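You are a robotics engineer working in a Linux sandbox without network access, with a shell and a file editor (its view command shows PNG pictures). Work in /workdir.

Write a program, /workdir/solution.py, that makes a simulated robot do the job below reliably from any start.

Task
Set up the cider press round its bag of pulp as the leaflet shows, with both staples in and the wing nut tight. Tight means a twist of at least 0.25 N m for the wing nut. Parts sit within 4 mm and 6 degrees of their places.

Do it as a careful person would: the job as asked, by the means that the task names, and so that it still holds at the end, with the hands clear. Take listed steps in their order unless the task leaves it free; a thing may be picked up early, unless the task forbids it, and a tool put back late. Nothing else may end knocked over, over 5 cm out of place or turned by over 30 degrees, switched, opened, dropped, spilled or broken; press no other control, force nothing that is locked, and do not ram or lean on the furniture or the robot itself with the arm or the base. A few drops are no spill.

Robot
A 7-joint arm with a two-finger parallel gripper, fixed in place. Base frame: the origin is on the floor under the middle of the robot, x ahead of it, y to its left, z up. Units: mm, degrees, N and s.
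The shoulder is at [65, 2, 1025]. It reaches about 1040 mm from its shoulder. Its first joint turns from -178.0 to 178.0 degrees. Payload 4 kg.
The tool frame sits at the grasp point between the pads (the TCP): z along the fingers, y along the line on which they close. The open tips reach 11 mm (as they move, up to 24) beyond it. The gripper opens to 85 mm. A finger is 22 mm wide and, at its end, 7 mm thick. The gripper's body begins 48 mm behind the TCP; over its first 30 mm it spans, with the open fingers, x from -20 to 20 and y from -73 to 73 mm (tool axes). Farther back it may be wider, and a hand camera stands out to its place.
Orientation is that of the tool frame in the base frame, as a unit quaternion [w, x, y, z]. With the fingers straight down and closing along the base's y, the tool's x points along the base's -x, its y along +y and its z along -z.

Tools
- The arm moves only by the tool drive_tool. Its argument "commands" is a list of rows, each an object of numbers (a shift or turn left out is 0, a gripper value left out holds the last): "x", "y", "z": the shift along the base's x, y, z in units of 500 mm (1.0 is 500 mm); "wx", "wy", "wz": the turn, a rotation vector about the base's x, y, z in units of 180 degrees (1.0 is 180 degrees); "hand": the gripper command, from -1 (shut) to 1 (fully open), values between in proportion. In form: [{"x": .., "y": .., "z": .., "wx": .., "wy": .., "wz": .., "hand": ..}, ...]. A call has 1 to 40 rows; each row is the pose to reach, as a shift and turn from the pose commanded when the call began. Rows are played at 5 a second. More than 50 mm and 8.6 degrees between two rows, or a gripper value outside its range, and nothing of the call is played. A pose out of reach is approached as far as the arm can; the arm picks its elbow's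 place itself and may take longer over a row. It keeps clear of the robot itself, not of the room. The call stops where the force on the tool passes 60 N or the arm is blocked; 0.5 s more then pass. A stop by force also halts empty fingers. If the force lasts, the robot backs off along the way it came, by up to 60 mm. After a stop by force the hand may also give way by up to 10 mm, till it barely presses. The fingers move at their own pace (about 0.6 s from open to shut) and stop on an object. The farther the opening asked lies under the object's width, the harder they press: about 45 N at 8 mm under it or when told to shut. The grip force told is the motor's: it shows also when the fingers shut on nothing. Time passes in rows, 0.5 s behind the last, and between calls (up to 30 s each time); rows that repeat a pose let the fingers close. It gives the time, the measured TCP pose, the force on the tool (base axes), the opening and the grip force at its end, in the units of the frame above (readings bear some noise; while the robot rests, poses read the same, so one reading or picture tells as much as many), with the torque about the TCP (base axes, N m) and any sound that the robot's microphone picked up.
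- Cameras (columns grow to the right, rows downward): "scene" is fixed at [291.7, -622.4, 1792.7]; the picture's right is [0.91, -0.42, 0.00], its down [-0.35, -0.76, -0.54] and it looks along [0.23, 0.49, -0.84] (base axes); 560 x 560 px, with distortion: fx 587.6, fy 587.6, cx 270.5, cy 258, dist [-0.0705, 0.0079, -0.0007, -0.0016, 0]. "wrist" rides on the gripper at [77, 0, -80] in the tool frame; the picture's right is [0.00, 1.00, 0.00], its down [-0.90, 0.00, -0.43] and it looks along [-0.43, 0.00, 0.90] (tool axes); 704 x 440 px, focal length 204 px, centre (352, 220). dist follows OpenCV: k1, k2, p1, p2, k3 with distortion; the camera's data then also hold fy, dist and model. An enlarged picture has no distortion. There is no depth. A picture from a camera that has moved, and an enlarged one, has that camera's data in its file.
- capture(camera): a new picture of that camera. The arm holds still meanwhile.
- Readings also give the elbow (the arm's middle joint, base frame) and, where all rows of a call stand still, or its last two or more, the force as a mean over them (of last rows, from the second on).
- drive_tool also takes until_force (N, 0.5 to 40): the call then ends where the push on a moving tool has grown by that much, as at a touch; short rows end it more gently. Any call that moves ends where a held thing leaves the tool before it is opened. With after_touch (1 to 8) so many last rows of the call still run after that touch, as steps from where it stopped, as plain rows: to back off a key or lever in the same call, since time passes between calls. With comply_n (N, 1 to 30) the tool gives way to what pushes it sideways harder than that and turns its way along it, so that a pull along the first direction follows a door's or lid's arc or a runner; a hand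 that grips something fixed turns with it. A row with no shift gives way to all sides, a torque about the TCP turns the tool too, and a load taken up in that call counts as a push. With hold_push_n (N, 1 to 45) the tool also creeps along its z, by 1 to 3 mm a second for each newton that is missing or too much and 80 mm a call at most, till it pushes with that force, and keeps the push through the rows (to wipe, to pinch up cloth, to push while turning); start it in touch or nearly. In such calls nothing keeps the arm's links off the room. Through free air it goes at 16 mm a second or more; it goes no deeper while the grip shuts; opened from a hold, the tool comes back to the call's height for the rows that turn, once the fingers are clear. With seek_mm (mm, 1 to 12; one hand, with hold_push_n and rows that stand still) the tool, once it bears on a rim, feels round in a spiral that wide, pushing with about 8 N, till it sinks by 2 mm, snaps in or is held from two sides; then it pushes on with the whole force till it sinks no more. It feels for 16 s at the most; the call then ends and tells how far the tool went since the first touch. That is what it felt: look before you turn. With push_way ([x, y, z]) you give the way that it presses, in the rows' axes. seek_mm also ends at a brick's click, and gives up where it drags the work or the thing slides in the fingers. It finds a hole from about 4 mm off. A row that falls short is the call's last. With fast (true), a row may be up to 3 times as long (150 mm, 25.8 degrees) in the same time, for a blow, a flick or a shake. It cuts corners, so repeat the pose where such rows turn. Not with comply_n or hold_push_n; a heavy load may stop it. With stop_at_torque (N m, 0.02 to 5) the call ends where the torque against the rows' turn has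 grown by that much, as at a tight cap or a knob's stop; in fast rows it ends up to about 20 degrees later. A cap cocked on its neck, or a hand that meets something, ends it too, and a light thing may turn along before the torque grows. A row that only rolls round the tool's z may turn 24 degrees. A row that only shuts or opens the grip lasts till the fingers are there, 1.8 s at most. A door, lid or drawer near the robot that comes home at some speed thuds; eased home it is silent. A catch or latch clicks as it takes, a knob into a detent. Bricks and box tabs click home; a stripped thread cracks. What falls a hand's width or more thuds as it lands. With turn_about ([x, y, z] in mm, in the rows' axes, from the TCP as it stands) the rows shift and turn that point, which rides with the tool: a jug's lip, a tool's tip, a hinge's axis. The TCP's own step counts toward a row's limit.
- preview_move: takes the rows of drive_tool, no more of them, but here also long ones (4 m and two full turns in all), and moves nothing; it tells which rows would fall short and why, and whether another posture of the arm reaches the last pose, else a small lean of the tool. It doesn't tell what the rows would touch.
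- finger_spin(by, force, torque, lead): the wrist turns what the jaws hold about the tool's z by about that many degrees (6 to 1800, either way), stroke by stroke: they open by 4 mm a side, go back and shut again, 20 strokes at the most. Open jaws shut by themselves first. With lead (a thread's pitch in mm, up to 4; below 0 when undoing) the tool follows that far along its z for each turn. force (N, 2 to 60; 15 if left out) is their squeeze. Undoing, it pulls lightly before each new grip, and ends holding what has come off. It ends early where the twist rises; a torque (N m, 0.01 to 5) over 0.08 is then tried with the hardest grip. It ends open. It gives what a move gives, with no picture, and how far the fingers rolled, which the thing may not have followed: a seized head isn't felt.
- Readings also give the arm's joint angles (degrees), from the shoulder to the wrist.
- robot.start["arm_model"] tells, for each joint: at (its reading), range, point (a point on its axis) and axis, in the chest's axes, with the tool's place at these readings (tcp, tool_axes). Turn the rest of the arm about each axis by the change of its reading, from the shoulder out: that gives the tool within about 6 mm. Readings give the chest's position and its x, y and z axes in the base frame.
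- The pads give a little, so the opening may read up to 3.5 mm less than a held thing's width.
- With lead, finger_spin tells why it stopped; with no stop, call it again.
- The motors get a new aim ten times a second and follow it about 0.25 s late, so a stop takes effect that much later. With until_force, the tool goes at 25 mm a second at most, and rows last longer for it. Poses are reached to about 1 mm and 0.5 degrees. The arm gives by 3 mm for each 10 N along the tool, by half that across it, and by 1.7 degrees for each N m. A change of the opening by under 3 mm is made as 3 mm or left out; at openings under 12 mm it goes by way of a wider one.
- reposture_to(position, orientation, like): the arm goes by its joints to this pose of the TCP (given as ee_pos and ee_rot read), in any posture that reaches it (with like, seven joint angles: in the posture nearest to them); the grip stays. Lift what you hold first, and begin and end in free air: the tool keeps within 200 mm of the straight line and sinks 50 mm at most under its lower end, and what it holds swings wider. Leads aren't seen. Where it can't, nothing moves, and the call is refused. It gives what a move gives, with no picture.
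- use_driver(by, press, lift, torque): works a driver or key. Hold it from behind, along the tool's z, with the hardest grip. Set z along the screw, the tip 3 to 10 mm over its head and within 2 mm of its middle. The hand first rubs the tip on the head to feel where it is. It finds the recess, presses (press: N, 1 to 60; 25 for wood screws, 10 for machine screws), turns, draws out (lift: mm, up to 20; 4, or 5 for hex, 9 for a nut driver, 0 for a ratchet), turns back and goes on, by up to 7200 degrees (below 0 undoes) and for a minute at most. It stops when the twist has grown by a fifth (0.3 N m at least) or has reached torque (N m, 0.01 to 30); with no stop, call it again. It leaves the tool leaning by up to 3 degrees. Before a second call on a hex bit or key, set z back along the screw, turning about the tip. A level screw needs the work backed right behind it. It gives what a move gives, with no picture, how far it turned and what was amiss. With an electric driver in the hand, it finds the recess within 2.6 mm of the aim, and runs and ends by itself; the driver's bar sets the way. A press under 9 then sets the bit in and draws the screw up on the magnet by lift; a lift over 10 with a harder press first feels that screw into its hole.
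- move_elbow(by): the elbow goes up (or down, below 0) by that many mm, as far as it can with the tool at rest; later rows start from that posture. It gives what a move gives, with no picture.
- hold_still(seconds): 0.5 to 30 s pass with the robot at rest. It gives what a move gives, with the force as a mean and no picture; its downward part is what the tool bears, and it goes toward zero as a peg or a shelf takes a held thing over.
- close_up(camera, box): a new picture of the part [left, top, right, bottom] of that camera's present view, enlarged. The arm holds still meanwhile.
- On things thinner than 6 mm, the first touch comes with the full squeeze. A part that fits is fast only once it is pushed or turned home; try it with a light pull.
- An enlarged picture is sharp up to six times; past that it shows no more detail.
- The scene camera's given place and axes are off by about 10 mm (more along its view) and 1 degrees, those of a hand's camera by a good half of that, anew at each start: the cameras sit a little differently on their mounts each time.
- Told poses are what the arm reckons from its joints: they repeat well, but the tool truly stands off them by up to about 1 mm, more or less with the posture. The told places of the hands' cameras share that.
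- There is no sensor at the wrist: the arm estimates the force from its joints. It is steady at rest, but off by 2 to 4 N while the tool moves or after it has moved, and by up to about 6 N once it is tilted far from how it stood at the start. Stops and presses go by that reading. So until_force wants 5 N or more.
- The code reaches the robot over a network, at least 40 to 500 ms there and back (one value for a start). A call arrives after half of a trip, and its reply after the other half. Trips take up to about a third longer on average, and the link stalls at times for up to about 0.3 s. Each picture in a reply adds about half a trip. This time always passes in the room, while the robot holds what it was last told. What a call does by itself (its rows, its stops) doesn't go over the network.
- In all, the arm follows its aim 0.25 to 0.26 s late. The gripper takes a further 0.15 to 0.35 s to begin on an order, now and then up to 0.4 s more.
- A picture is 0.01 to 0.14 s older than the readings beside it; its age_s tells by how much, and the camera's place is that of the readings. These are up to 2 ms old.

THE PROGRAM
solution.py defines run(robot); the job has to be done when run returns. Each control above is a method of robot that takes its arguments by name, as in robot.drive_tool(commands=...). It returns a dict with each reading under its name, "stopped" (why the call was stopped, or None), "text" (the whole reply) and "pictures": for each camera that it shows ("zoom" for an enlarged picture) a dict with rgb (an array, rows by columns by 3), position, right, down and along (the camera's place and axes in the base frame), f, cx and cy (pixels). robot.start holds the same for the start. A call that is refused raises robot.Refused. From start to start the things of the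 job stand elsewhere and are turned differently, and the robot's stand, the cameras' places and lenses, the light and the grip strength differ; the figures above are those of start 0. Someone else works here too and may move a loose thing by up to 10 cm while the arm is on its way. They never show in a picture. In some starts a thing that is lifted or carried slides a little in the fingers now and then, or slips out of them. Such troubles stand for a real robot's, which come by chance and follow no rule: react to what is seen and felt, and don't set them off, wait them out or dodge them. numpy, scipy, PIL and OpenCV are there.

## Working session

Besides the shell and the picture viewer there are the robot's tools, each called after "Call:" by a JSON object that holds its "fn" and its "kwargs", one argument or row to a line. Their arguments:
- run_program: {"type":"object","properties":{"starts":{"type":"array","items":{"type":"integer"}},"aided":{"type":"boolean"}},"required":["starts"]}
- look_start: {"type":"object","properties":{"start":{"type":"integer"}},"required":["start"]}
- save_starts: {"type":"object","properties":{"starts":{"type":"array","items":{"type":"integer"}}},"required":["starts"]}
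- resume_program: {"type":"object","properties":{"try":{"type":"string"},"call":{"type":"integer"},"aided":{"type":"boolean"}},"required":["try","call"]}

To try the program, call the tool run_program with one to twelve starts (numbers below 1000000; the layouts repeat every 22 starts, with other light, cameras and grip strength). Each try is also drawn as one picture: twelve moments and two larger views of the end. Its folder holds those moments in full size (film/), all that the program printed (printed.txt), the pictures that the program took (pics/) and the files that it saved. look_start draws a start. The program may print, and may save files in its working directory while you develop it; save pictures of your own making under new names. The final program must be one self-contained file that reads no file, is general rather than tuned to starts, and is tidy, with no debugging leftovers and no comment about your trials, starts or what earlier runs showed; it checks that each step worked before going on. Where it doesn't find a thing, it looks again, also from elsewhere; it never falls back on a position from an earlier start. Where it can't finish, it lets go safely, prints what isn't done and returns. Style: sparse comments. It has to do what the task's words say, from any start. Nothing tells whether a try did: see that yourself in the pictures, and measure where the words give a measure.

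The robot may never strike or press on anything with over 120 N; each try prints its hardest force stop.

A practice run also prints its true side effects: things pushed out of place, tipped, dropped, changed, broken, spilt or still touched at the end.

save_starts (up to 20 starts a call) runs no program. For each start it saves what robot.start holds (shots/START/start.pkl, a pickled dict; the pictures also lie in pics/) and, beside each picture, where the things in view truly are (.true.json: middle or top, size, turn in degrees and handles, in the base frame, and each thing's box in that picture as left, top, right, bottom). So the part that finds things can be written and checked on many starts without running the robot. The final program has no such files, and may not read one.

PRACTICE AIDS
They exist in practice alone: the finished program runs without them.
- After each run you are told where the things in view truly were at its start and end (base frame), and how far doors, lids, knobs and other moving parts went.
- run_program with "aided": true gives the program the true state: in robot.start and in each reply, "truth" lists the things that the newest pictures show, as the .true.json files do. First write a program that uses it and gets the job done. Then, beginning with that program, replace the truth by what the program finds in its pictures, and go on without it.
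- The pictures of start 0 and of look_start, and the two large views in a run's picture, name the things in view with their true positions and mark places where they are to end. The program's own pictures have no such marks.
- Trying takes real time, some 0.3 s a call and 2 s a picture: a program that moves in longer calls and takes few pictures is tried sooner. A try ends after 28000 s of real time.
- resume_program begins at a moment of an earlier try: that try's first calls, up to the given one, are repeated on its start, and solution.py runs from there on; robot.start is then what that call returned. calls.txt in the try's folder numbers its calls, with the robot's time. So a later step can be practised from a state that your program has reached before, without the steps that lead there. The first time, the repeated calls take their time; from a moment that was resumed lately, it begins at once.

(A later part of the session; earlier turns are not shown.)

```bash
cd /workdir/src; cat c_see.py
```

```text
# ---------------------------------------------------------------- seeing

# How a fit may move a thing (three shifts, three turns): the spans it searches, then the spreads it allows.
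ON_TABLE = (8, 8, 0, 0, 0, 7), (10, 10, 0.05, 0.02, 0.02, 10)
UNCALIBRATED = (7, 7, 14, 0, 0, 0), (10, 10, 10, 0.7, 0.7, 10)
IN_HAND = (5, 0, 5, 0, 8, 0), (4, 0.6, 4, 2, 8, 2)
END_ON = (0, 0, 4, 0, 0, 0), (0.15, 0.4, 3, 0.5, 0.3, 0.5)
ON_PRESS = (4, 4, 0, 0, 0, 5), (4, 4, 2, 2, 2, 5)
ASKEW = (4, 4, 6, 0, 0, 0), (4, 4, 4, 5, 5, 5)
FOUND = 0.42


def ramp(x, zero, one):
    return np.clip((x - zero) / (one - zero), 0, 1)


class View:
    """One picture of the hand camera; mount is where the camera truly sits against its told place."""

    def __init__(self, picture, gap, mount):
        self.rgb = picture['rgb']
        self.size = np.array(self.rgb.shape[1::-1])
        self.f, self.centre = picture['f'], np.array([picture['cx'], picture['cy']]) - 0.5
        axes = np.array([picture['right'], picture['down'], picture['along']]).T
        self.told = frame(Rotation.from_matrix(axes).as_matrix(), picture['position'])
        self.tool, self.gap = self.told @ inv(CAMERA), round(gap * 2) / 2
        self.T = self.told @ mount
        self.tone = cv2.GaussianBlur(np.log(self.rgb.astype(np.float32) + 25), (0, 0), 0.8)

    @property
    def eye(self):
        return self.T[:3, 3]

    def project(self, points):
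        q = (points - self.eye) @ self.T[:3, :3]
        return self.centre + self.f * q[..., :2] / np.maximum(q[..., 2:], 1)

    def holds(self, uv, margin=3):
        return ((uv > margin) & (uv < self.size - 1 - margin)).all(-1)

    def shows(self, thing, others=None):
        """Whether some of the thing is in the picture; given others, whether most of it is, unhidden."""
        points = apply(thing.T, thing.kind.shape.corners)
        inside = self.holds(self.project(points))
        return inside.mean() > 0.25 if others is None else (inside & ~self.blocked(points, others)).mean() > 0.7

    def blocked(self, points, things):
        hidden = np.zeros(len(points), bool)
        for shape, T in [(hand_shape(self.gap, False), self.tool)] + [(t.kind.shape, t.T) for t in things]:
            rays, reach = points - self.eye, apply(T, shape.middle) - self.eye
            nearest = rays * np.clip(rays @ reach / (rays * rays).sum(1), 0, 1)[:, None]
            near = ~hidden & (norm(nearest - reach, axis=1) < shape.radius)
            if near.any():
                hidden[near] = shape.hides(apply(inv(T), points[near]), apply(inv(T), self.eye), 0.5)
        return hidden

    def open_area(self, things):
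        """Mask of the pixels that neither the fingers nor these things cover."""
        mask = np.ones(self.size[::-1], np.uint8)
        for shape, T in [(hand_shape(self.gap, False), self.tool)] + [(t.kind.shape, t.T) for t in things]:
            for solid in shape.solids:
                uv = np.clip(self.project(apply(T, solid.reshape(-1, 3))), -20000, 20000)
                cv2.fillConvexPoly(mask, cv2.convexHull(uv.round().astype(np.int32)), 0)
        return cv2.erode(mask, np.ones((5, 5), np.uint8))

    def colours(self):
        """How much each pixel looks like each material, judged against the grey of the table."""
        log = np.log(cv2.GaussianBlur(self.rgb.astype(np.float32), (0, 0), 0.7) + 10)
        a, b, light = log[..., 0] - log[..., 1], log[..., 1] - log[..., 2], log.mean(2)
        grey = (self.open_area([]) > 0) & (abs(a) < 0.3) & (b > -0.2) & (b < 0.35) & (light > 3.9)
        for _ in range(2):
            ref = [np.median(c[grey]) if grey.any() else 0 for c in (a, b, light)]
            grey &= (abs(a - ref[0]) < 0.07) & (abs(b - ref[1]) < 0.1)
        a, b, light = a - ref[0], b - ref[1], light - ref[2]
        plain = ramp(abs(a), 0.18, 0.1) * ramp(abs(b), 0.22, 0.14)
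        return {'red': ramp(a - 0.5 * np.maximum(b, 0), 0.34, 0.5),
                'wood': ramp(a + 0.1 * (self.rgb[..., 0] > 235), 0.0, 0.08) * ramp(b, 0.1, 0.2) * ramp(a - b, 0.3, 0.18),
                'green': ramp(a, -0.08, -0.18),
                'grey': ramp(abs(a), 0.25, 0.15) * ramp(abs(b), 0.3, 0.18),
                'dark': ramp(light, -0.3, -0.55) * plain,
                'brown': ramp(a, 0.08, 0.16) * ramp(a, 0.52, 0.42) * ramp(light, -0.1, -0.3) * ramp(b - a, 0.06, -0.02),
                'white': ramp(light, 0.1, 0.25) * plain}

    def slopes(self, uv, across, steps):
        """The picture's contrast at these steps (px) across a line through each point."""
        steps = np.r_[steps[0] - 1, steps, steps[-1] + 1]
        strip = 0
        for side in (-1.5, 0, 1.5):
            xy = (uv + side * across[:, ::-1] * [1, -1])[:, None] + steps[None, :, None] * across[:, None]
            strip = strip + cv2.remap(self.tone, xy.astype(np.float32), None, cv2.INTER_LINEAR,
                                      borderMode=cv2.BORDER_REPLICATE) / 3
        return norm(strip[:, 2:] - strip[:, :-2], axis=2)


class Match:
    """The edges of a shape at a pose, each paired with the best edge within reach (mm) in a view."""

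    def __init__(self, shape, T, view, reach, others=None):
        rows = shape.visible_edges(apply(inv(T), view.eye))
        points, along = apply(T, rows[:, 0]), rows[:, 1] @ T[:3, :3].T
        keep = view.holds(view.project(points))
        if others is not None:
            keep[keep] = ~view.blocked(points[keep], others)
        rays = unit(points - view.eye)
        keep &= norm(np.cross(rays, along), axis=1) > 0.3
        self.points, self.count = points[keep], int(keep.sum())
        self.way = unit(np.cross(rays[keep], along[keep]))
        self.miss = self.weight = self.met = np.zeros(0)
        if not self.count:
            return
        uv = view.project(self.points)
        line = view.project(self.points + 0.2 * along[keep]) - uv
        across = unit(line[:, ::-1] * [1, -1])
        self.slant = np.arctan2(across[:, 1], across[:, 0])
        self.scale = ((view.project(self.points + 0.2 * self.way) - uv) * across).sum(1) / 0.2
        pixels = max(2.0, reach * np.median(abs(self.scale)))
        steps = np.arange(-int(pixels) - 1, int(pixels) + 2)
        slope = view.slopes(uv, across, steps)
        self.peaks = slope[:, 1:-1] * (slope[:, 1:-1] >= slope[:, :-2]) * (slope[:, 1:-1] >= slope[:, 2:])
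        best = (np.sqrt(self.peaks) * np.exp(-0.7 * (steps[1:-1] / pixels) ** 2)).argmax(1)
        before, at, after = (slope[np.arange(self.count), best + k] for k in range(3))
        offset = steps[1:-1][best] + np.clip(0.5 * (before - after) / np.minimum(before - 2 * at + after, -1e-6), -0.5, 0.5)
        strength = self.peaks[np.arange(self.count), best]
        self.miss = offset / self.scale
        self.met = (strength > 0.05) & ((abs(offset) < 1.0) | (abs(self.miss) < 0.6))
        self.weight = (ramp(strength, 0.02, 0.15) / (1 + (offset / max(0.7, 0.35 * pixels)) ** 2) ** 2
                       * min(1, 150 / self.count) / (0.3 ** 2 + (0.5 / self.scale) ** 2))

    def jacobian(self, about, axes):
        return np.c_[self.way @ axes, np.radians(np.cross(self.points - about, self.way) @ axes)]


def nudged(T, step, about, axes):
    return shifted(turned(T, axes @ step[3:], about), axes @ step[:3])


def sweep(thing, views, others, spans, axes):
    """Of a grid of shifts and turns within these spans, takes the one that lays most edges on edges."""
    grid = np.array(list(itertools.product(*[np.linspace(-s, s, 15) if s else [0] for s in spans])))
    reach = norm(spans[:3]) + np.radians(norm(spans[3:])) * thing.kind.shape.radius
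    score = -1e-3 * norm(grid, axis=1)
    for m in (Match(thing.kind.shape, thing.T, view, reach, others) for view in views):
        if m.count:
            some = np.arange(0, m.count, m.count // 250 + 1)
            blur = max(0.7, max(spans[:3]) / 12 * np.median(abs(m.scale)))
            proof = gaussian_filter1d(np.sqrt(ramp(m.peaks, 0.03, 0.3)), blur, axis=1)
            offsets = (m.jacobian(thing.middle, axes) * m.scale[:, None])[some] @ grid.T + proof.shape[1] / 2
            score = score + blur * proof[some[:, None], np.clip(offsets.astype(int), 0, proof.shape[1] - 1)].sum(0)
    thing.T = nudged(thing.T, grid[score.argmax()], thing.middle, axes)


def fit(thing, views, others=(), freedom=ON_TABLE, axes=np.eye(3)):
    """Moves the thing until its edges lie on those in the views; returns the share that does."""
    spans, sigma = np.array(freedom, float)
    if not thing.kind.period:
        spans[3:] *= abs(thing.T[:3, 2] @ axes) < 0.9
    views = [v for v in views if v.shows(thing)]
    if spans.any():
        sweep(thing, views, others, spans, axes)
    stiffness, total = 1 / np.square(sigma), np.zeros(6)
    for reach in (2.5, 2, 1.5, 1):
        H, g = np.diag(stiffness), -stiffness * total
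        for view in views:
            m = Match(thing.kind.shape, thing.T, view, reach, others)
            J = m.jacobian(thing.middle, axes)
            H, g = H + J.T @ (J * m.weight[:, None]), g + J.T @ (m.weight * m.miss)
        step = np.linalg.solve(H, g)
        thing.T, total = nudged(thing.T, step, thing.middle, axes), total + step
    return agreement(thing, views, others)


def drift(things, view, others):
    """How far these things, taken as one, appear shifted from where they are known to be."""
    shift = np.zeros(3)
    for reach in (2, 1.5, 1):
        H, g = np.eye(3), -shift
        for thing in things:
            m = Match(thing.kind.shape, shifted(thing.T, shift), view, reach, [t for t in others if t is not thing])
            H, g = H + m.way.T @ (m.way * m.weight[:, None]), g + m.way.T @ (m.weight * m.miss)
        shift = shift + np.linalg.solve(H, g)
    return shift


def agreement(thing, views, others=()):
    met = np.concatenate([[]] + [Match(thing.kind.shape, thing.T, v, 1.0, others).met for v in views])
    return met.sum() / (len(met) + 10)


def colour_share(thing, views, others=()):
    colour, spots = next(iter(thing.kind.spots.items()))
    points, seen = apply(thing.T, spots), []
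    for view in views:
        uv = view.project(points)
        uv = uv[view.holds(uv) & ~view.blocked(points, others)].round().astype(int)
        seen += list(view.colours[colour][uv[:, 1], uv[:, 0]])
    return sum(seen) / (len(seen) + 1)


def confirm(thing, views, others, freedom=ON_TABLE):
    """Scores a thing near its known pose by edges and colour, and refines that pose if it is there."""
    seen = Thing(thing.kind, thing.T)
    score = fit(seen, views, others, freedom) * np.sqrt(colour_share(seen, views, others))
    if score > FOUND:
        thing.T = seen.T
    return score


def fit_held(thing, view):
    """Fits a thing in the fingers, searching wider and wider for as long as it fits poorly."""
    axes = view.tool[:3, :3]
    if thing.kind is STAPLE and angle_between(thing.T[:3, 2], -axes[:, 2]) < 25:
        if (score := fit(thing, [view], (), END_ON, axes)) > 0.55:
            return score
    start, best = thing.T, (fit(thing, [view], (), IN_HAND, axes), thing.T)
    for spans in ((14, 0, 14, 0, 24, 0), (0, 5, 0, 20, 0, 20), (8, 0, 8, 0, 50, 0), (0, 0, 0, 12, 12, 55)):
        for T in (start, best[1]) if best[0] < 0.62 else ():
            thing.T = T
            fit(thing, [view], (), (spans, (4, 2, 4, 5, 8, 5)), axes)
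            best = max(best, (fit(thing, [view], (), IN_HAND, axes), thing.T), key=lambda b: b[0])
    score, thing.T = best
    return score


def face_press(press, view):
    """Turns the press to where its feet and spout are seen; returns the share of its edges that fit."""
    spots = np.vstack([[[x, y, 28] for x in (-117, -123, -129) for y in (-9, -3, 3, 9)],
                       *round_about([[[x, y, 4] for x in (114, 121, 128) for y in (-10, 10)]], 0, 120, 240)])
    yaws = np.arange(0, 360, 2)
    uv = view.project(np.array([apply(press.T @ pose(yaw=yaw), spots) for yaw in yaws]))
    red = cv2.remap(view.colours['red'], uv.astype(np.float32), None, cv2.INTER_LINEAR).mean(1)
    options = []
    for _ in range(3):
        option = Thing(PRESS, press.T @ pose(yaw=yaws[red.argmax()]))
        options.append((fit(option, [view], (), UNCALIBRATED), red.max(), option.T))
        red[abs(wrap(yaws - yaws[red.argmax()])) < 15] = 0
    score, _, press.T = max(options, key=lambda o: o[0] + 0.2 * o[1])
    return score


def find_pads(view):
    """The finger pads as this view shows them, whatever the camera's mount."""
    found = []
    for shift in [np.zeros(3), *(6 * np.eye(3)), *(-6 * np.eye(3))]:
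        pads = Thing(Kind('pads', pad_shape(view.gap), []), shifted(view.tool, shift))
        for span in (7, 2):
            score = fit(pads, [view], None, ((span, span, span, 0, 0, 0), (5, 5, 5, 0.6, 0.6, 0.6)), view.T[:3, :3])
        found.append((score, pads))
    return max(found, key=lambda f: f[0])


def calibrate(press, sights, mount):
    """Fits the press and the camera's mount together. A sight is a view and a thing (the press or
    the pads) as found in that view alone; its edges are paired there."""
    stiffness, pairs = 1 / np.square([50, 50, 50, 0.02, 0.02, 50, 20, 20, 20, 2, 2, 2]), []
    for view, thing in sights:
        m = Match(thing.kind.shape, thing.T, view, 1.2, () if thing.kind is PRESS else None)
        rays = unit(apply(inv(view.T), m.points + m.way * m.miss[:, None]))
        pairs.append((view, thing.kind is PRESS, m, apply(inv(thing.T), m.points), rays, m.way @ view.T[:3, :3]))
    for _ in range(8):
        H, g = np.diag(stiffness), -stiffness * np.r_[np.zeros(6), mount[:3, 3], rotvec(mount)]
        for view, fixed, m, points, rays, ways in pairs:
            T = view.told @ mount
            m.points, m.way = apply(press.T if fixed else view.tool, points), ways @ T[:3, :3].T
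            reach = m.points - T[:3, 3]
            miss = ((norm(reach, axis=1)[:, None] * rays @ T[:3, :3].T - reach) * m.way).sum(1)
            J = np.c_[fixed * m.jacobian(press.T[:3, 3], np.eye(3)), -m.jacobian(T[:3, 3], T[:3, :3])]
            weight = m.weight * (1 if fixed else 0.2)
            H, g = H + J.T @ (J * weight[:, None]), g + J.T @ (weight * miss)
        step = np.linalg.solve(H, g)
        press.T = nudged(press.T, step[:6], press.T[:3, 3], np.eye(3))
        mount = mount @ frame(rotation(step[9:]), step[6:9])
    for view, _ in sights:
        view.T = view.told @ mount
    return mount


class Search:
    """Finds things on a level patch (its frame and x, y limits) by colour, then by their edges."""
    CELL, PAD = 3.0, 95

    def __init__(self, views, patch, limits, known):
        self.views, self.patch, self.known = views, patch, list(known)
        margin = self.CELL * self.PAD
        self.xs, self.ys = (np.arange(a - margin, b + margin, self.CELL) for a, b in (limits[:2], limits[2:]))
        self.cover([])

    def cover(self, things):
        self.known += things
        self.open, self.layers = [v.open_area(self.known).astype(np.float32) for v in self.views], {}

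    def layer(self, colour, height):
        """How well the views agree that this colour is at each cell of this level."""
        if (colour, height) not in self.layers:
            cells = apply(self.patch, np.stack(np.meshgrid(self.xs, self.ys, [height], indexing='ij'), -1)[:, :, 0])
            seen, value = [], []
            for view, area in zip(self.views, self.open):
                uv = view.project(cells).astype(np.float32)
                seen.append(cv2.remap(area, uv, None, cv2.INTER_NEAREST))
                value.append(cv2.remap(view.colours[colour], uv, None, cv2.INTER_LINEAR))
            seen, value = np.array(seen), np.array(value)
            mean = (seen * value).sum(0) / np.maximum(seen.sum(0), 1)
            least = (value + 1 - seen).min(0)
            layer = np.where(seen.any(0), (mean + np.minimum(least, mean)) / 2, 0.25)
            self.layers[colour, height] = cv2.GaussianBlur(layer, (0, 0), 0.8)
        return self.layers[colour, height]

    def guesses(self, kind, count):
        skin = kind.shape.skin
        low, high = skin.min(0) - 12, skin.max(0) + 12
        grid = np.mgrid[low[0]:high[0]:2, low[1]:high[1]:2].reshape(2, -1).T
        away, nearest = cKDTree(skin[:, :2]).query(grid, 12)
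        ring = np.c_[grid, skin[nearest, 2].mean(1)][abs(away[:, 0] - 6) < 1]
        ring = spread(ring[ring[:, 2] < 80], 32)
        groups = [(colour, spots, 0.3 if k else 1.0) for k, (colour, spots) in enumerate(kind.spots.items())]
        total = sum(weight for _, _, weight in groups)
        groups.append((groups[0][0], ring, -0.6))
        period, step = max(kind.period, 1), min(10, 450 / kind.shape.radius)
        yaws = np.arange(-50, 50, step) if kind is LEAFLET else np.arange(0, period, step)
        nx, ny = len(self.xs) - 2 * self.PAD, len(self.ys) - 2 * self.PAD
        scores = np.zeros((len(yaws), nx, ny), np.float32)
        for score, yaw in zip(scores, yaws):
            for colour, spots, weight in groups:
                for x, y, z in apply(pose(yaw=yaw), spots):
                    i, j = self.PAD + round(x / self.CELL), self.PAD + round(y / self.CELL)
                    score += weight / total / len(spots) * self.layer(colour, 6 * round(z / 6))[i:i + nx, j:j + ny]
        for _ in range(count):
            k, i, j = np.unravel_index(scores.argmax(), scores.shape)
            if scores[k, i, j] < 0.2:
                return
            yield self.patch @ pose(self.xs[self.PAD + i], self.ys[self.PAD + j], 0, yaws[k])
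            near = abs(wrap(yaws - yaws[k], period)) < 3.1 * step
            scores[near, max(i - 4, 0):i + 5, max(j - 4, 0):j + 5] = 0

    def best(self, kind, tries=5, freedom=ON_TABLE):
        found = [(0.0, None)]
        for T in self.guesses(kind, tries):
            thing = Thing(kind, T)
            edges = fit(thing, self.views, self.known, freedom)
            if gap_between(thing.kind.shape.skin, thing.T, self.known) > -4:
                found.append((edges * np.sqrt(colour_share(thing, self.views, self.known)), thing))
                if found[-1][0] > 0.66:
                    break
        return max(found, key=lambda f: f[0])


class Hunt:
    """Finds a part that fell near a point of the table, however it lies and on whatever is there,
    by the edges that nothing known accounts for."""
    CELL, REACH, PAD, WAYS = 3.0, 42, 45, 8

    def __init__(self, views, centre, known):
        self.views, self.centre, self.known = views, centre, known
        self.proofs = [self.strange_edges(view) for view in views]
        size = 2 * (self.REACH + self.PAD) + 1
        points = np.vstack([apply(t.T, t.kind.shape.skin) for t in known]) - centre
        cells = np.clip((points[:, :2] / self.CELL).round().astype(int) + size // 2, 0, size - 1)
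        heights = np.zeros((size, size), np.float32)
        np.maximum.at(heights, tuple(cells.T), points[:, 2])
        self.heights = cv2.erode(cv2.dilate(heights, np.ones((2, 2))), np.ones((3, 3)))

    def way_of(self, match):
        return np.round(match.slant / np.pi * self.WAYS).astype(int) % self.WAYS

    def strange_edges(self, view):
        """For each direction, a picture of how well an unexplained edge runs that way; one under the other."""
        scale = view.f / norm(self.centre - view.eye)
        dx, dy = (cv2.Sobel(view.tone, -1, *order) / 4 for order in ((1, 0), (0, 1)))
        free = np.array([view.open_area([])] * self.WAYS)
        for thing in self.known:
            m = Match(thing.kind.shape, thing.T, view, 1, [t for t in self.known if t is not thing])
            for uv, way in zip(view.project(m.points).round().astype(int).tolist(), self.way_of(m) if m.count else ()):
                for near in (way - 1, way, way + 1):
                    cv2.circle(free[near % self.WAYS], uv, round(2 * scale + 0.5), 0, -1)
        layers = []
        for angle, mask in zip(np.arange(self.WAYS) * np.pi / self.WAYS, free):
            c, s = np.float32([np.cos(angle), np.sin(angle)])
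            proof = mask * ramp(norm(c * dx + s * dy, axis=2) - 1.5 * norm(c * dy - s * dx, axis=2), 0.02, 0.12)
            proof = cv2.GaussianBlur(cv2.dilate(proof, np.ones([round(2.5 * scale) | 1] * 2)), (0, 0), scale)
            layers.append(proof - 0.7 * cv2.GaussianBlur(proof, (0, 0), 10 * scale))
        return np.vstack(layers)

    def guess(self, kind, T):
        """The best spot for a part turned like this, let down on what lies below: its score and pose."""
        under = apply(T, kind.shape.skin)
        under = spread(under[under[:, 2] < 30], 40)
        n = 2 * self.REACH + 1
        z = np.max([self.heights[i:i + n, j:j + n] - up for (i, j), up in
                    zip((under[:, :2] / self.CELL).round().astype(int) + self.PAD, under[:, 2])] + [np.zeros((n, n))], axis=0)
        spots = np.c_[self.CELL * (np.indices((n, n)).reshape(2, -1).T - self.REACH), z.ravel()] + self.centre
        score = np.zeros(len(spots))
        for view, proof in zip(self.views, self.proofs):
            m = Match(kind.shape, shifted(T, self.centre), view, 1)
            if m.count:
                some = np.linspace(0, m.count - 1, 70).astype(int)
                a, b = (np.float32(p @ view.T[:3, :3]) for p in (spots - view.eye, m.points[some] - self.centre))
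                zoom = np.float32(view.f) / np.maximum(a[:, None, 2] + b[:, 2], 1)
                u, v = (np.clip((a[:, None, k] + b[:, k]) * zoom + np.float32(view.centre[k]), 0, int(view.size[k]) - 1) for k in (0, 1))
                score += cv2.remap(proof, u, v + np.float32(self.way_of(m)[some] * view.size[1]), cv2.INTER_NEAREST).mean(1)
        return score.max(), shifted(T, spots[score.argmax()])

    def settle(self, thing):
        for spans in ((5, 5, 0, 0, 0, 6), (0, 0, 14, 20, 20, 0), (3, 3, 0, 0, 0, 3)):
            score = fit(thing, self.views, self.known, (spans, ASKEW[1]))
        gap = min(gap_between(thing.kind.shape.skin, thing.T, self.known), thing.kind.bottom(thing.T) - self.centre[2])
        return score * np.sqrt(colour_share(thing, self.views, self.known)) * ramp(abs(gap), 9, 4)

    def candidates(self, kind, likely):
        """Scores and fits of the part, best first, from these likely poses and from guesses for each way it can lie."""
        things = [Thing(kind, T) for T in likely if norm((T[:3, 3] - self.centre)[:2]) < 220]
        found = [(confirm(thing, self.views, self.known, ON_PRESS), thing) for thing in things]
        for k, rest in enumerate(kind.rests):
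            yaws = np.arange(0, 360 if k and kind.period else max(kind.period, 1), min(10, 300 / kind.shape.radius))
            kept = []
            for _, T in sorted((self.guess(kind, pose(yaw=yaw) @ rest) for yaw in yaws), key=lambda g: -g[0]):
                if len(kept) < 5 and all(norm(rotvec(T @ inv(other))) > 12 or norm((T - other)[:3, 3]) > 20 for other in kept):
                    kept.append(T)
            found += [(self.settle(thing), thing) for thing in (Thing(kind, T) for T in kept)]
        return sorted(found, key=lambda f: -f[0])


def gap_between(points, T, things, limit=30.0):
    """The least distance from points given in the frame T to these things, up to the limit."""
    points = apply(T, points)
    low, high = points.min(0), points.max(0)
    for thing in things:
        if norm(np.clip(thing.middle, low, high) - thing.middle) < thing.kind.shape.radius + limit:
            limit = thing.kind.shape.least_distance(apply(inv(thing.T), points), limit)
    return limit
```

```bash
cd /workdir/src; cat d_arm.py
```

```text
# ---------------------------------------------------------------- the arm

DOWN = np.diag([1.0, -1.0, -1.0])


class Trouble(Exception):
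    """A step did not work."""


class DeadEnd(Trouble):
    """Trying again would not help."""


class Arm:
    """Moves in polar terms round the shoulder: azimuth, radius, height, two leans and the wrist's twist."""

    def __init__(self, robot):
        self.robot = robot
        start = robot.start
        chest = frame(np.array(start['chest axes']).T, start['chest position'])
        joints = apply(chest, [*start['arm_model']['point'], start['arm_model']['tcp']])
        self.shoulder = np.append(joints[0, :2], joints[1, 2])
        self.upper, self.fore, self.hand = norm(joints[[3, 5, 7]] - joints[[1, 3, 5]], axis=1)
        self.reach = self.upper + self.fore - 7
        self.bias = np.zeros(3)
        self.note(start)

    def note(self, reply):
        self.T = frame(Rotation.from_quat(np.roll(reply['ee_rot'], -1)).as_matrix(), reply['ee_pos'] + self.bias)
        self.gap, self.joints = reply['finger_gap'], np.array(reply['joint angles'])
        self.force, self.torque = np.array(reply['contact_force']), np.array(reply['torque'])
        self.stopped = reply['stopped']
        return self.stopped

    def call(self, control, **arguments):
        try:
            return self.note(getattr(self.robot, control)(**arguments))
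        except self.robot.Refused as refusal:
            raise Trouble(f'a move was refused ({refusal})')

    def bearing(self, point):
        x, y = point[:2] - self.shoulder[:2]
        return np.degrees(np.arctan2(y, x)), np.hypot(x, y)

    def polar(self, T):
        azimuth, radius = self.bearing(T[:3, 3])
        R = rotation([0, 0, -azimuth]) @ T[:3, :3]
        lean = unit(np.cross(-UP, R[:, 2])) * angle_between(-UP, R[:, 2])
        return np.array([azimuth, radius, T[2, 3], lean[0], lean[1], yaw_of(rotation(-lean) @ R)])

    def from_polar(self, azimuth, radius, z, sideways=0.0, inward=0.0, twist=0.0):
        R = rotation([sideways, inward, 0]) @ rotation([0, 0, twist]) @ DOWN
        return pose(*self.shoulder[:2], 0, azimuth) @ frame(R, [radius, 0, z])

    def wrist(self, T):
        return T[:3, 3] - self.hand * T[:3, 2]

    def posture(self, T, most_twist=165):
        """Joint angles for this pose with the elbow straight up, or None where it is out of range."""
        azimuth, radius = self.bearing(self.wrist(T))
        height = self.wrist(T)[2] - self.shoulder[2]
        span = np.hypot(radius, height)
        if not 265 < span < self.reach:
            return None
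        bend = np.arccos((span ** 2 - self.upper ** 2 - self.fore ** 2) / (2 * self.upper * self.fore))
        lift = np.arctan2(radius, height) - np.arcsin(self.fore * np.sin(bend) / span)
        bend, lift = np.degrees([bend, lift])
        M = rotation([0, -lift - bend, 0]) @ rotation([0, 0, -azimuth]) @ T[:3, :3] @ np.diag([-1, -1, 1])
        roll = wrap(-np.degrees(np.arctan2(M[1, 2], M[0, 2])), 180) if M[2, 2] < 0.999 else 0.0
        M = rotation([0, 0, roll]) @ M
        pitch, twist = np.degrees([np.arctan2(M[0, 2], M[2, 2]), np.arctan2(-M[1, 0], M[1, 1])])
        if abs(pitch) < 112 and abs(twist) <= most_twist:
            return [azimuth, lift, 0.0, bend, roll, pitch, twist]

    def forearm(self, T):
        azimuth, lift = self.posture(T)[:2]
        elbow = self.shoulder + self.upper * rotation([0, 0, azimuth]) @ rotation([0, lift, 0]) @ UP
        return np.linspace(elbow, self.wrist(T), 24)

    def pulled_in(self, T, limit=np.inf):
        """The nearest pose toward the shoulder that is in reach and within this radius."""
        azimuth, radius = self.bearing(T[:3, 3])
        for step in np.arange(max(0, radius - limit), 400, 4):
            if self.posture(shifted(T, -step * level(azimuth)), 180):
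                return shifted(T, -step * level(azimuth))
        return T

    def viewpoint(self, centre, distance, sideways=0.0, inward=0.0, twist=0.0):
        """A pose from which the hand camera sees this point clear of the fingers."""
        R = self.from_polar(self.bearing(centre)[0], 0, 0, sideways, inward, twist)[:3, :3]
        return self.pulled_in(frame(R, centre - R @ (CAMERA[:3, 3] + distance * unit([-0.1, 0, 1]))))

    def leg(self, A, B, step, turn):
        """Poses from A to B, eased at both ends: straight if the way is short, else round the shoulder."""
        a, b = self.polar(A), self.polar(B)
        shift, spin = B[:3, 3] - A[:3, 3], rotvec(B @ inv(A))
        straight = norm(shift[:2]) < 120 and abs(b[5] - a[5]) < 90

        def at(s):
            return shifted(turned(A, s * spin), s * shift) if straight else self.from_polar(*(a + s * (b - a)))

        rate = max(max(norm(at(s + 0.02)[:3, 3] - at(s)[:3, 3]) / step, norm(rotvec(at(s + 0.02) @ inv(at(s)))) / turn)
                   for s in (0, 0.49, 0.98)) / 0.02
        count = int(np.ceil(rate)) + (2 if rate > 1 else 0) or 1
        pace = np.minimum(np.minimum(np.arange(count), np.arange(count)[::-1]) + 1, 3)
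        return [at(s) for s in np.cumsum(pace) / pace.sum()]

    def play(self, poses, gap=None, **options):
        base = self.T
        for k in range(0, len(poses), 40):
            rows = [dict(zip(('x', 'y', 'z', 'wx', 'wy', 'wz'),
                             np.r_[(T[:3, 3] - base[:3, 3]) / 500, rotvec(T @ inv(base)) / 180].tolist()))
                    for T in poses[k:k + 40]]
            if gap is not None:
                rows[0]['hand'] = float(np.clip(gap / 42.5 - 1, -1, 1))
            if self.call('drive_tool', commands=rows, **options):
                break
            base = poses[k + len(rows) - 1]
        return self.stopped

    def move(self, *goals, step=42.0, turn=7.8, **options):
        """Drives through the goals; returns why it stopped early, if it did."""
        poses = [self.T]
        for goal in goals:
            poses += self.leg(poses[-1], goal, step, turn)
        return self.play(poses[1:] + poses[-1:], **options)

    def go(self, *goals, **options):
        if self.move(*goals, **options):
            raise Trouble(f'the arm was stopped on its way ({self.stopped})')
        if norm(self.T[:3, 3] - goals[-1][:3, 3]) > 12 or norm(rotvec(self.T @ inv(goals[-1]))) > 4:
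            raise Trouble('the arm fell short of its goal')

    def fingers(self, gap):
        self.play([self.T] * 4, gap)
        return self.gap

    @property
    def contorted(self):
        joints = self.posture(self.T, 180)
        return joints is None or abs(self.joints - joints).max() > 48

    def reposture(self, T):
        orientation = np.roll(Rotation.from_matrix(T[:3, :3]).as_quat(), 1).tolist()
        self.call('reposture_to', position=T[:3, 3].tolist(), orientation=orientation,
                  like=[float(q) for q in self.posture(T, 180) or self.joints])

    def resting_torque(self):
        readings = []
        for _ in range(3):
            self.call('hold_still', seconds=0.5)
            readings.append(self.torque)
        return np.mean(readings, axis=0)

    def look(self, mount, points=None):
        """A view of the hand camera, enlarged to hold these points."""
        if points is None:
            picture = self.robot.capture(camera='wrist')['pictures']['wrist']
        else:
            native = self.robot.start['pictures']['wrist']
            size = np.array(native['rgb'].shape[1::-1])
            q = apply(inv(self.T @ CAMERA @ mount), points)
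            uv = np.clip([native['cx'], native['cy']] + native['f'] * q[:, :2] / np.maximum(q[:, 2:], 1), 0, size)
            half = size / 2 * np.clip(((uv.max(0) - uv.min(0)) / size).max(), 0.17, 0.99)
            middle = np.clip((uv.max(0) + uv.min(0)) / 2, half, size - half)
            corners = np.r_[middle - half, middle + half].round().astype(int).tolist()
            picture = self.robot.close_up(camera='wrist', box=corners)['pictures']['zoom']
        view = View(picture, self.gap, mount)
        self.bias += 0.3 * (view.tool - self.T)[:3, 3]
        self.T = view.tool
        return view
```

```bash
cd /workdir/src; sed -n 1,400p e_job.py
```

```text
# ---------------------------------------------------------------- choosing a grip

MOST_LEAN = 68


class Grip:
    """The tool's pose in a thing's frame, with the width held and the opening to come with."""

    def __init__(self, T, width, cost):
        self.T, self.width, self.cost, self.opening = T, width, cost, width + 18


def grips_of(thing):
    """Grips from above, tilted about the closing line and, for far things, rolled out of it."""
    up = thing.T[2, :3]
    floor = (thing.kind.shape.corners @ up).min()
    rolls = (0, 8, -8, 16, -16) if thing.kind in (NOTCHED, PLAIN, NUT) or thing.lie else (0,)
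    for at, axis, width, cost in thing.kind.grips:
        slant = abs(up @ axis)
        if slant > 0.55:
            continue
        above = unit(up - (up @ axis) * axis)
        at = at + above * max(0, floor + 9.5 + slant * (width / 2 + 12) - at @ up) / (above @ up)
        for y, tilt, roll in itertools.product((axis, -axis), range(-56, 57, 8), rolls):
            z = rotation(tilt * y) @ -above
            R = np.array([np.cross(y, z), y, z]).T @ rotation([roll, 0, 0])
            lean = np.radians(abs(tilt))
            tip = at + above * (8.5 * np.sin(lean) + 7.5 * (np.cos(lean) - 1) + abs(roll) / 8)
            yield Grip(frame(R, tip - (fingertip(width) - 7.5) * R[:, 2]), width, cost + abs(tilt) / 10 + abs(roll) / 2)


def crowding(gap, wanted):
    return np.inf if gap < 0.2 else 3 * max(0, 1 - gap / wanted) ** 2 + 3 * max(0, 1 - gap)


def room_for_hand(arm, T, opening, things, shifts):
    """The least gap between these things and the arm, with the tool at these shifts from this pose."""
    skin = hand_shape(round(opening)).skin
    return min(gap_between(arm.forearm(T), np.eye(4), things, 80) - 50,
               *(gap_between(skin, shifted(T, shift), things, 12) for shift in shifts))


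def off_table(T, gap, table):
    return apply(T, hand_shape(round(gap)).corners)[:, 2].min() - table


def room_to_let_go(arm, T, width, others, table):
    if not all(arm.posture(shifted(T, up * UP)) for up in (0, 60)):
        return -np.inf
    return min(room_for_hand(arm, T, width + 7, others, np.outer((0, 20, 45, 80), UP)),
               4 * off_table(T, width + 7, table))


def leaning(kind, goal, grip, limit, table):
    """The goal, tipped as far as the hand needs to stay off the table, and by how much; None past the limit."""
    way = goal[:3, :3] @ grip.T[:3, 2]
    for lean in range(0, limit + 1, 5):
        if angle_between(way, -UP) - lean < MOST_LEAN:
            tipped = turned(goal, lean * unit(np.cross(UP, way)), apply(goal, kind.shape.middle))
            tipped = kind.grounded(tipped, kind.bottom(goal)) if lean else goal
            if off_table(tipped @ grip.T, grip.width + 7, table) > (3 if lean < limit else 0.2):
                return tipped, lean


def strain(arm, T):
    """The cost of holding the tool like this: it grows near the wrist's limits and its straight position."""
    if (joints := arm.posture(T)) is None:
        return np.inf
    roll, pitch, twist = np.abs(joints[4:])
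    return 0.4 * (twist / 165) ** 4 + 2 * (roll / 90) ** 2 + 2 * ramp(pitch, 25, 0)


def cost_of_taking(arm, thing, grip, others, table):
    """Also chooses how far the fingers open."""
    T, costs = thing.T @ grip.T, {}
    way_in = np.outer((0, 20, 45, 80), -T[:3, 2])
    for side, cost in ((9, 0), (5, 0.5), (2.5, 2)):
        opening = min(grip.width + 2 * side, 84)
        cost += crowding(off_table(T, opening, table), 2)
        for things, shifts, wanted in (([thing], way_in, 3), (others, [*way_in, way_in[-1] + 90 * UP], 10)):
            cost += crowding(room_for_hand(arm, T, opening, things, shifts), wanted) if cost < np.inf else 0
        costs[opening] = cost
        if cost < 2 - side / 6:
            break
    grip.opening = min(costs, key=costs.get)
    return costs[grip.opening]


def plan(arm, thing, goals, others, table):
    """The cheapest grip that takes the thing to one of the goals (pose, cost, lean allowed): cost, grip and goal."""
    best, kind = (np.inf, None, None), thing.kind
    for grip in sorted(grips_of(thing), key=lambda g: g.cost):
        T = thing.T @ grip.T
        start = grip.cost + strain(arm, T)
        if start > best[0] - 0.2 or start == np.inf or off_table(T, grip.width + 5, table) < 0:
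            continue
        if not arm.posture(shifted(T, (60 if kind is HALF else 35) * UP)):
            continue
        ends, tippings = [], {}
        for goal, cost, limit in goals:
            if (lie := (*goal[2].round(3), limit)) not in tippings:
                tipped = leaning(kind, goal, grip, limit, table)
                tippings[lie] = tipped and (inv(goal) @ tipped[0], tipped[1])
            if tippings[lie]:
                goal, lean = goal @ tippings[lie][0], tippings[lie][1]
                ends.append((cost + lean / 5 + strain(arm, goal @ grip.T), goal))
        ends.sort(key=lambda e: e[0])
        if ends and start + ends[0][0] < best[0]:
            start += cost_of_taking(arm, thing, grip, others, table)
            for cost, goal in ends:
                if start + cost < best[0] - 0.2:
                    cost += crowding(room_to_let_go(arm, goal @ grip.T, grip.width, others, table), 7)
                    best = min(best, (start + cost, grip, goal), key=lambda o: o[0])
    return best


def way_out(thing, others):
    """The level shift that the thing needs before it can rise clear of its neighbours."""
    def room(shift, heights):
        return min(gap_between(thing.kind.shape.skin, shifted(thing.T, shift + up * UP), others, 8) for up in heights)

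    options = [np.zeros(3)] + [far * level(angle) for far in (10, 22, 40) for angle in range(0, 360, 30)]
    least = min(room(options[0], [2]), 3) - 1
    for wanted in (3, 1, -1):
        for shift in options:
            if room(shift, (10, 20, 35, 55)) > wanted and min(room(shift * part, [3]) for part in (0.5, 1)) > least:
                return shift
    return options[0]


# ---------------------------------------------------------------- the job

STEPS = HALF, HALF, STAPLE, STAPLE, LID, LID, NOTCHED, NOTCHED, PLAIN, PLAIN, PLATE, NUT
REGRIP_COST = 5.0
TIGHT = 0.6  # N m
STOWED = pose(z=36)


class Job:
    def __init__(self, robot):
        self.robot, self.arm = robot, Arm(robot)
        self.mount, self.press = np.eye(4), None
        self.fixtures, self.parts, self.trodden = [], [], []
        self.held = self.grip = self.origin = self.goal = self.lost = None
        self.repairs = 0

    @property
    def table(self):
        return self.press.T[2, 3]

    def look(self, points=None):
        return self.arm.look(self.mount, points)

    def others(self, *but):
        return [t for t in [self.press, *self.fixtures, *self.parts] if t not in but]

    def placed(self, kind):
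        return [t for t in self.parts if t.kind is kind and t.place is not None]

    def loose(self, kind=None):
        return [t for t in self.parts if t.place is None and kind in (None, t.kind)]

    def to_do(self):
        return [kind for k, kind in enumerate(STEPS) if STEPS[:k + 1].count(kind) > len(self.placed(kind))]

    def missing(self):
        known = [t.kind for t in (*self.parts, *self.fixtures, self.lost) if t]
        kinds = HALF, LEAFLET, LID, NOTCHED, PLAIN, PLATE, NUT
        return [kind for kind in kinds for _ in range((STEPS.count(kind) or 1) - known.count(kind))]

    def empty_holders(self):
        return [t for t in self.fixtures if t.kind is HOLDER and all(part.holder is not t for part in self.parts)]

    def lies_flat(self, thing):
        return abs(thing.laid_flat(self.table) - thing.T).max() < 0.5 and thing.rest_axes()[..., 2].max() > 0.9995

    def inland(self, point):
        """How far a point lies inside the part of the table on which things have been seen to stand."""
        hull = cv2.convexHull(np.float32([*self.trodden, self.press.T[:2, 3]]))
        return cv2.pointPolygonTest(hull, point[:2].tolist(), True)

    def on_press(self, thing):
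        return norm((thing.middle - self.press.middle)[:2]) < 125

    # ---- finding things

    def find_press(self):
        arm, scene = self.arm, self.robot.start['pictures']['scene']
        eye, along = np.array(scene['position']), np.array(scene['along'])
        ahead = arm.bearing(eye + along * (TABLE - eye[2]) / along[2])[0]
        for azimuth in np.clip(ahead + np.array([0, 45, -45, 90, -90, 135, -135]), -160, 160):
            arm.reposture(arm.from_polar(azimuth, 500, TABLE + 380, 0, -15))
            search = Search([self.look()], pose(*arm.shoulder[:2], TABLE, azimuth), (280, 760, -330, 330), [])
            score, self.press = search.best(PRESS, freedom=UNCALIBRATED)
            if score > 0.15 and self.calibrate():
                return
        self.press = None
        raise Trouble('the press was not found')

    def calibrate(self):
        arm, press, sights, close_ups = self.arm, self.press, [], []
        for sideways, twist in ((20, 100), (-20, -100), (0, 0)):
            arm.go(arm.viewpoint(press.T[:3, 3] + 60 * UP, 340, sideways, 0, twist))
            view = self.look(apply(press.T, [*drum(150, 0, 40).reshape(-1, 3), 235 * UP]))
            own = Search([view], press.T, (-30, 30, -30, 30), []).best(PRESS, tries=3, freedom=UNCALIBRATED)[1]
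            if own is None:
                return False
            face_press(own, view)
            sights.append((view, own))
            if twist:
                close_ups.append(self.look(apply(arm.T, box(-14, 14, -58, 58, -30, 16).reshape(-1, 3))))
        press.T = pose(*own.T[:3, 3], yaw_of(own.T))
        self.mount = calibrate(press, sights, self.mount)
        for view, own in sights:
            own.T = press.T
            fit(own, [view], (), UNCALIBRATED)
        for view in close_ups:
            view.T = view.told @ self.mount
            score, pads = find_pads(view)
            if score > 0.6:
                sights.append((view, pads))
        self.mount = calibrate(press, sights, self.mount)
        return min(agreement(press, [view]) for view, _ in sights[:3]) > 0.45

    def look_down(self, spot, distance, size, sideways=0, twist=0):
        lean = np.interp(self.arm.bearing(spot)[1], (230, 380, 540, 760), (14, -6, -6, -24))
        self.travel(self.arm.viewpoint(spot, distance, sideways, lean, twist))
        deep, wide = size
        return self.look(apply(pose(*spot, self.arm.bearing(spot)[0]), [[-deep, 0, 0], [deep, 0, 0], [0, wide, 0], [0, -wide, 0]]))

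    def look_round(self, point, size, height=None):
        """Yields views of the table round this point, from one side after another."""
        spot = np.append(point[:2], height or self.table + 60 * (norm((point - self.press.middle)[:2]) < 150))
        for sideways, twist in ((0, 0), (20, 60), (-20, -60)):
            yield self.look_down(spot, 400, size, sideways, twist)

    def take_stock(self, views, patch, limits):
        """Forgets standing parts that these views show to be gone, and searches them for what is missing."""
        for thing in [t for t in self.loose() if t.lie == 0 and self.lies_flat(t)]:
            showing = [v for v in views if v.shows(thing, self.others(thing))]
            if showing and confirm(thing, showing, self.others(thing)) < FOUND:
                self.parts.remove(thing)
        search = Search(views, patch, limits, self.others())
        for kind in self.missing():
            score, thing = search.best(kind)
            if score > FOUND:
                (self.fixtures if kind is LEAFLET else self.parts).append(thing)
                self.trodden.append(thing.middle[:2])
                search.cover([thing])

    def survey(self, aside=0):
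        azimuth, radius = self.arm.bearing(self.press.T[:3, 3])
        patch = pose(*self.arm.shoulder[:2], self.table, azimuth)
        views = [self.look_down(apply(patch, (radius + out) * level(turn + aside)), 440, (200, 290))
                 for turn, out in ((36, -10), (0, -30), (-36, -10), (-38, 220), (-12, 220), (12, 220), (38, 220))]
        self.take_stock(views, patch, (100, 980, -780, 780))

    def find_holders(self):
        """The staples stand in their holders, to either side in front of the press."""
        for side in (1, -1):
            spot, views = self.press.T @ pose(-118, side * 180), []
            if any(t.kind is HOLDER and side * apply(inv(self.press.T), t.middle)[1] > 0 for t in self.fixtures):
                continue
            for view, far in zip(self.look_round(spot[:3, 3], (140, 170)), (40, 80, 140)):
                views.append(view)
                score, holder = Search(views, spot, (-far, far, -far, far), self.others()).best(HOLDER)
                if score > FOUND + 0.13 / len(views):
                    self.fixtures.append(holder)
                    self.parts.append(Thing(STAPLE, holder.T @ STOWED, holder))
                    self.trodden.append(holder.middle[:2])
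                    break

    def hunt(self, kind, point, likely):
        """The lost part, if it is seen near this point and a closer look bears that out; and the views."""
        views, tried = list(self.look_round(point, (160, 190))), []
        patch, limits = pose(*point[:2], self.table), (-170, 170, -170, 170)
        self.take_stock(views, patch, limits)
        upright = kind is not STAPLE and Search(views, patch, limits, self.others()).best(kind)[1]
        for score, thing in Hunt(views, patch[:3, 3], self.others()).candidates(kind, likely + [upright.T] if upright else likely):
            if score > 0.3 and len(tried) < 3 and all(norm(thing.middle - other) > 10 for other in tried):
                tried.append(thing.middle)
                close = list(self.look_round(thing.middle, [kind.shape.radius + 30] * 2, thing.middle[2]))
                flat = Thing(kind, thing.laid_flat(self.table))
                score, flat_score = confirm(thing, close, self.others(), ASKEW), confirm(flat, close, self.others())
                if max(score, flat_score) > FOUND + 0.06:
                    return (flat if flat_score > score - 0.1 else thing), views
        return None, views

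    def find_lost(self):
        """Looks for the part that fell or was moved, first where it was last, then round about."""
        kind, point = self.lost.kind, self.lost.middle
        holders = self.empty_holders() if kind is STAPLE else []
        likely = [shifted(goal, 12 * (kind is NUT) * UP) for goal, *_ in self.goals(kind) if yaw_of(goal) >= 0 or kind.period == 360]
        around = sorted((point + 190 * level(angle) for angle in range(0, 360, 60)), key=lambda p: -self.inland(p))
        for spot in [point, *(p for p in around if self.inland(p) > -130 and self.arm.bearing(p)[1] > 260)]:
            thing, views = self.hunt(kind, spot, likely + [holder.T @ STOWED for holder in holders])
            if thing:
                break
        else:
            raise DeadEnd(f'the {kind.name} is lost')
        self.lost = None
        self.parts.append(thing)
        for holder in holders:
            if norm((holder.T @ STOWED - thing.T)[:3, 3]) < 6 and thing.T[2, 2] > 0.97:
                thing.holder = holder
        if norm((point - self.press.middle)[:2]) < 200 or self.on_press(thing):
            self.check_press(views, thing)

    # ---- checking the press

    def drift(self, view):
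        return drift([self.press, *self.placed(HALF)], view, self.others())

    def refit(self, thing, views, shift):
        """Measures a part on the press in views that show the press shifted by this much."""
        seen = Thing(thing.kind, shifted(thing.T, shift))
        freedom = END_ON if thing.kind is STAPLE and len(views) == 1 else ON_PRESS
        score = fit(seen, views, self.others(thing), freedom)
        if score > 0.4:
            thing.T = shifted(seen.T, -shift)
        return score

    def place_of(self, thing):
        """Which of its kind's places the thing is in, if any; one that was set right often may be farther off."""
        kind, slack = thing.kind, 0.25 * min(self.repairs, 4)
        for k, place in enumerate(kind.places):
            own = inv(self.press.T @ place) @ thing.T
            off = apply(own, kind.shape.middle) - kind.shape.middle
            turn = max(angle_between(own[:3, 2], UP), abs(wrap(yaw_of(own), kind.period)) if kind not in (PLATE, NUT) else 0)
            if norm(off[:2]) < 2.6 + slack and -6 < off[2] < 3 + slack and turn < 4.5 + slack:
                return k

    def check_press(self, views, newcomer):
        """Measures the parts that lie open on the press anew, and whether each is in its place."""
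        shift = np.mean([self.drift(view) for view in views], axis=0)
        for thing in [t for t in self.parts if t is newcomer or t.place is not None and t.kind in (NOTCHED, PLAIN)]:
            showing = [v for v in views if thing is newcomer or v.shows(thing, self.others(thing))]
            if not showing or not self.on_press(thing):
                continue
            if self.refit(thing, showing, shift) > 0.4:
                thing.place = self.place_of(thing)
                self.repairs += thing.place is None
            else:
                self.lose(thing)
                raise Trouble(f'the {thing.kind.name} is not seen on the press')

    def lose(self, thing):
        self.parts.remove(thing)
        self.lost = thing

    # ---- moving

    def aloft(self, T):
        """This pose, raised and drawn in so that the hand and its load pass over everything."""
        points = hand_shape(40).corners
        if self.held:
            points = np.vstack([points, apply(inv(self.grip.T), self.held.kind.shape.corners)])
        rise = self.table + SPINDLE_TOP + 28 - apply(T, points)[:, 2].min()
        return self.arm.pulled_in(shifted(T, max(0, rise) * UP), self.arm.bearing(self.press.T[:3, 3])[1] + 110)

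    def go(self, *goals, **options):
        try:
            self.arm.go(*goals, **options)
        finally:
            self.check_hold()

    def travel(self, goal, **options):
        arm = self.arm
        if arm.contorted:
            self.go(arm.pulled_in(shifted(self.aloft(arm.T), 50 * UP)))
            arm.reposture(arm.pulled_in(shifted(self.aloft(goal), 50 * UP)))
            self.check_hold()
        self.go(self.aloft(arm.T), self.aloft(goal), goal, **options)

    def ease(self, *goals, force=8, step=6):
        """A slow move that ends at a touch; tells whether it did."""
        stopped = self.arm.move(*goals, step=step, turn=3, until_force=force)
        self.check_hold()
        return bool(stopped)

    def check_hold(self):
        if self.held:
            thing, thing.T = self.held, self.arm.T @ inv(self.grip.T)
            if self.arm.gap < 0.4 * self.grip.width or 'left the tool' in (self.arm.stopped or ''):
                self.held = None
                self.lose(thing)
                raise Trouble(f'the {thing.kind.name} left the fingers')

    # ---- choosing what to take and where to

    def goals(self, kind):
        taken = [t.place for t in self.placed(kind)]
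        turns = range(0, 360, 30 if kind in (PLATE, NUT) else kind.period)
        return [(self.press.T @ place @ pose(yaw=turn), 0, 0) for k, place in enumerate(kind.places) if k not in taken
                for turn in turns]

    def rests(self, thing, lie):
        """Free poses in which the part can lie that way, among the spots where parts have been seen to stand."""
```

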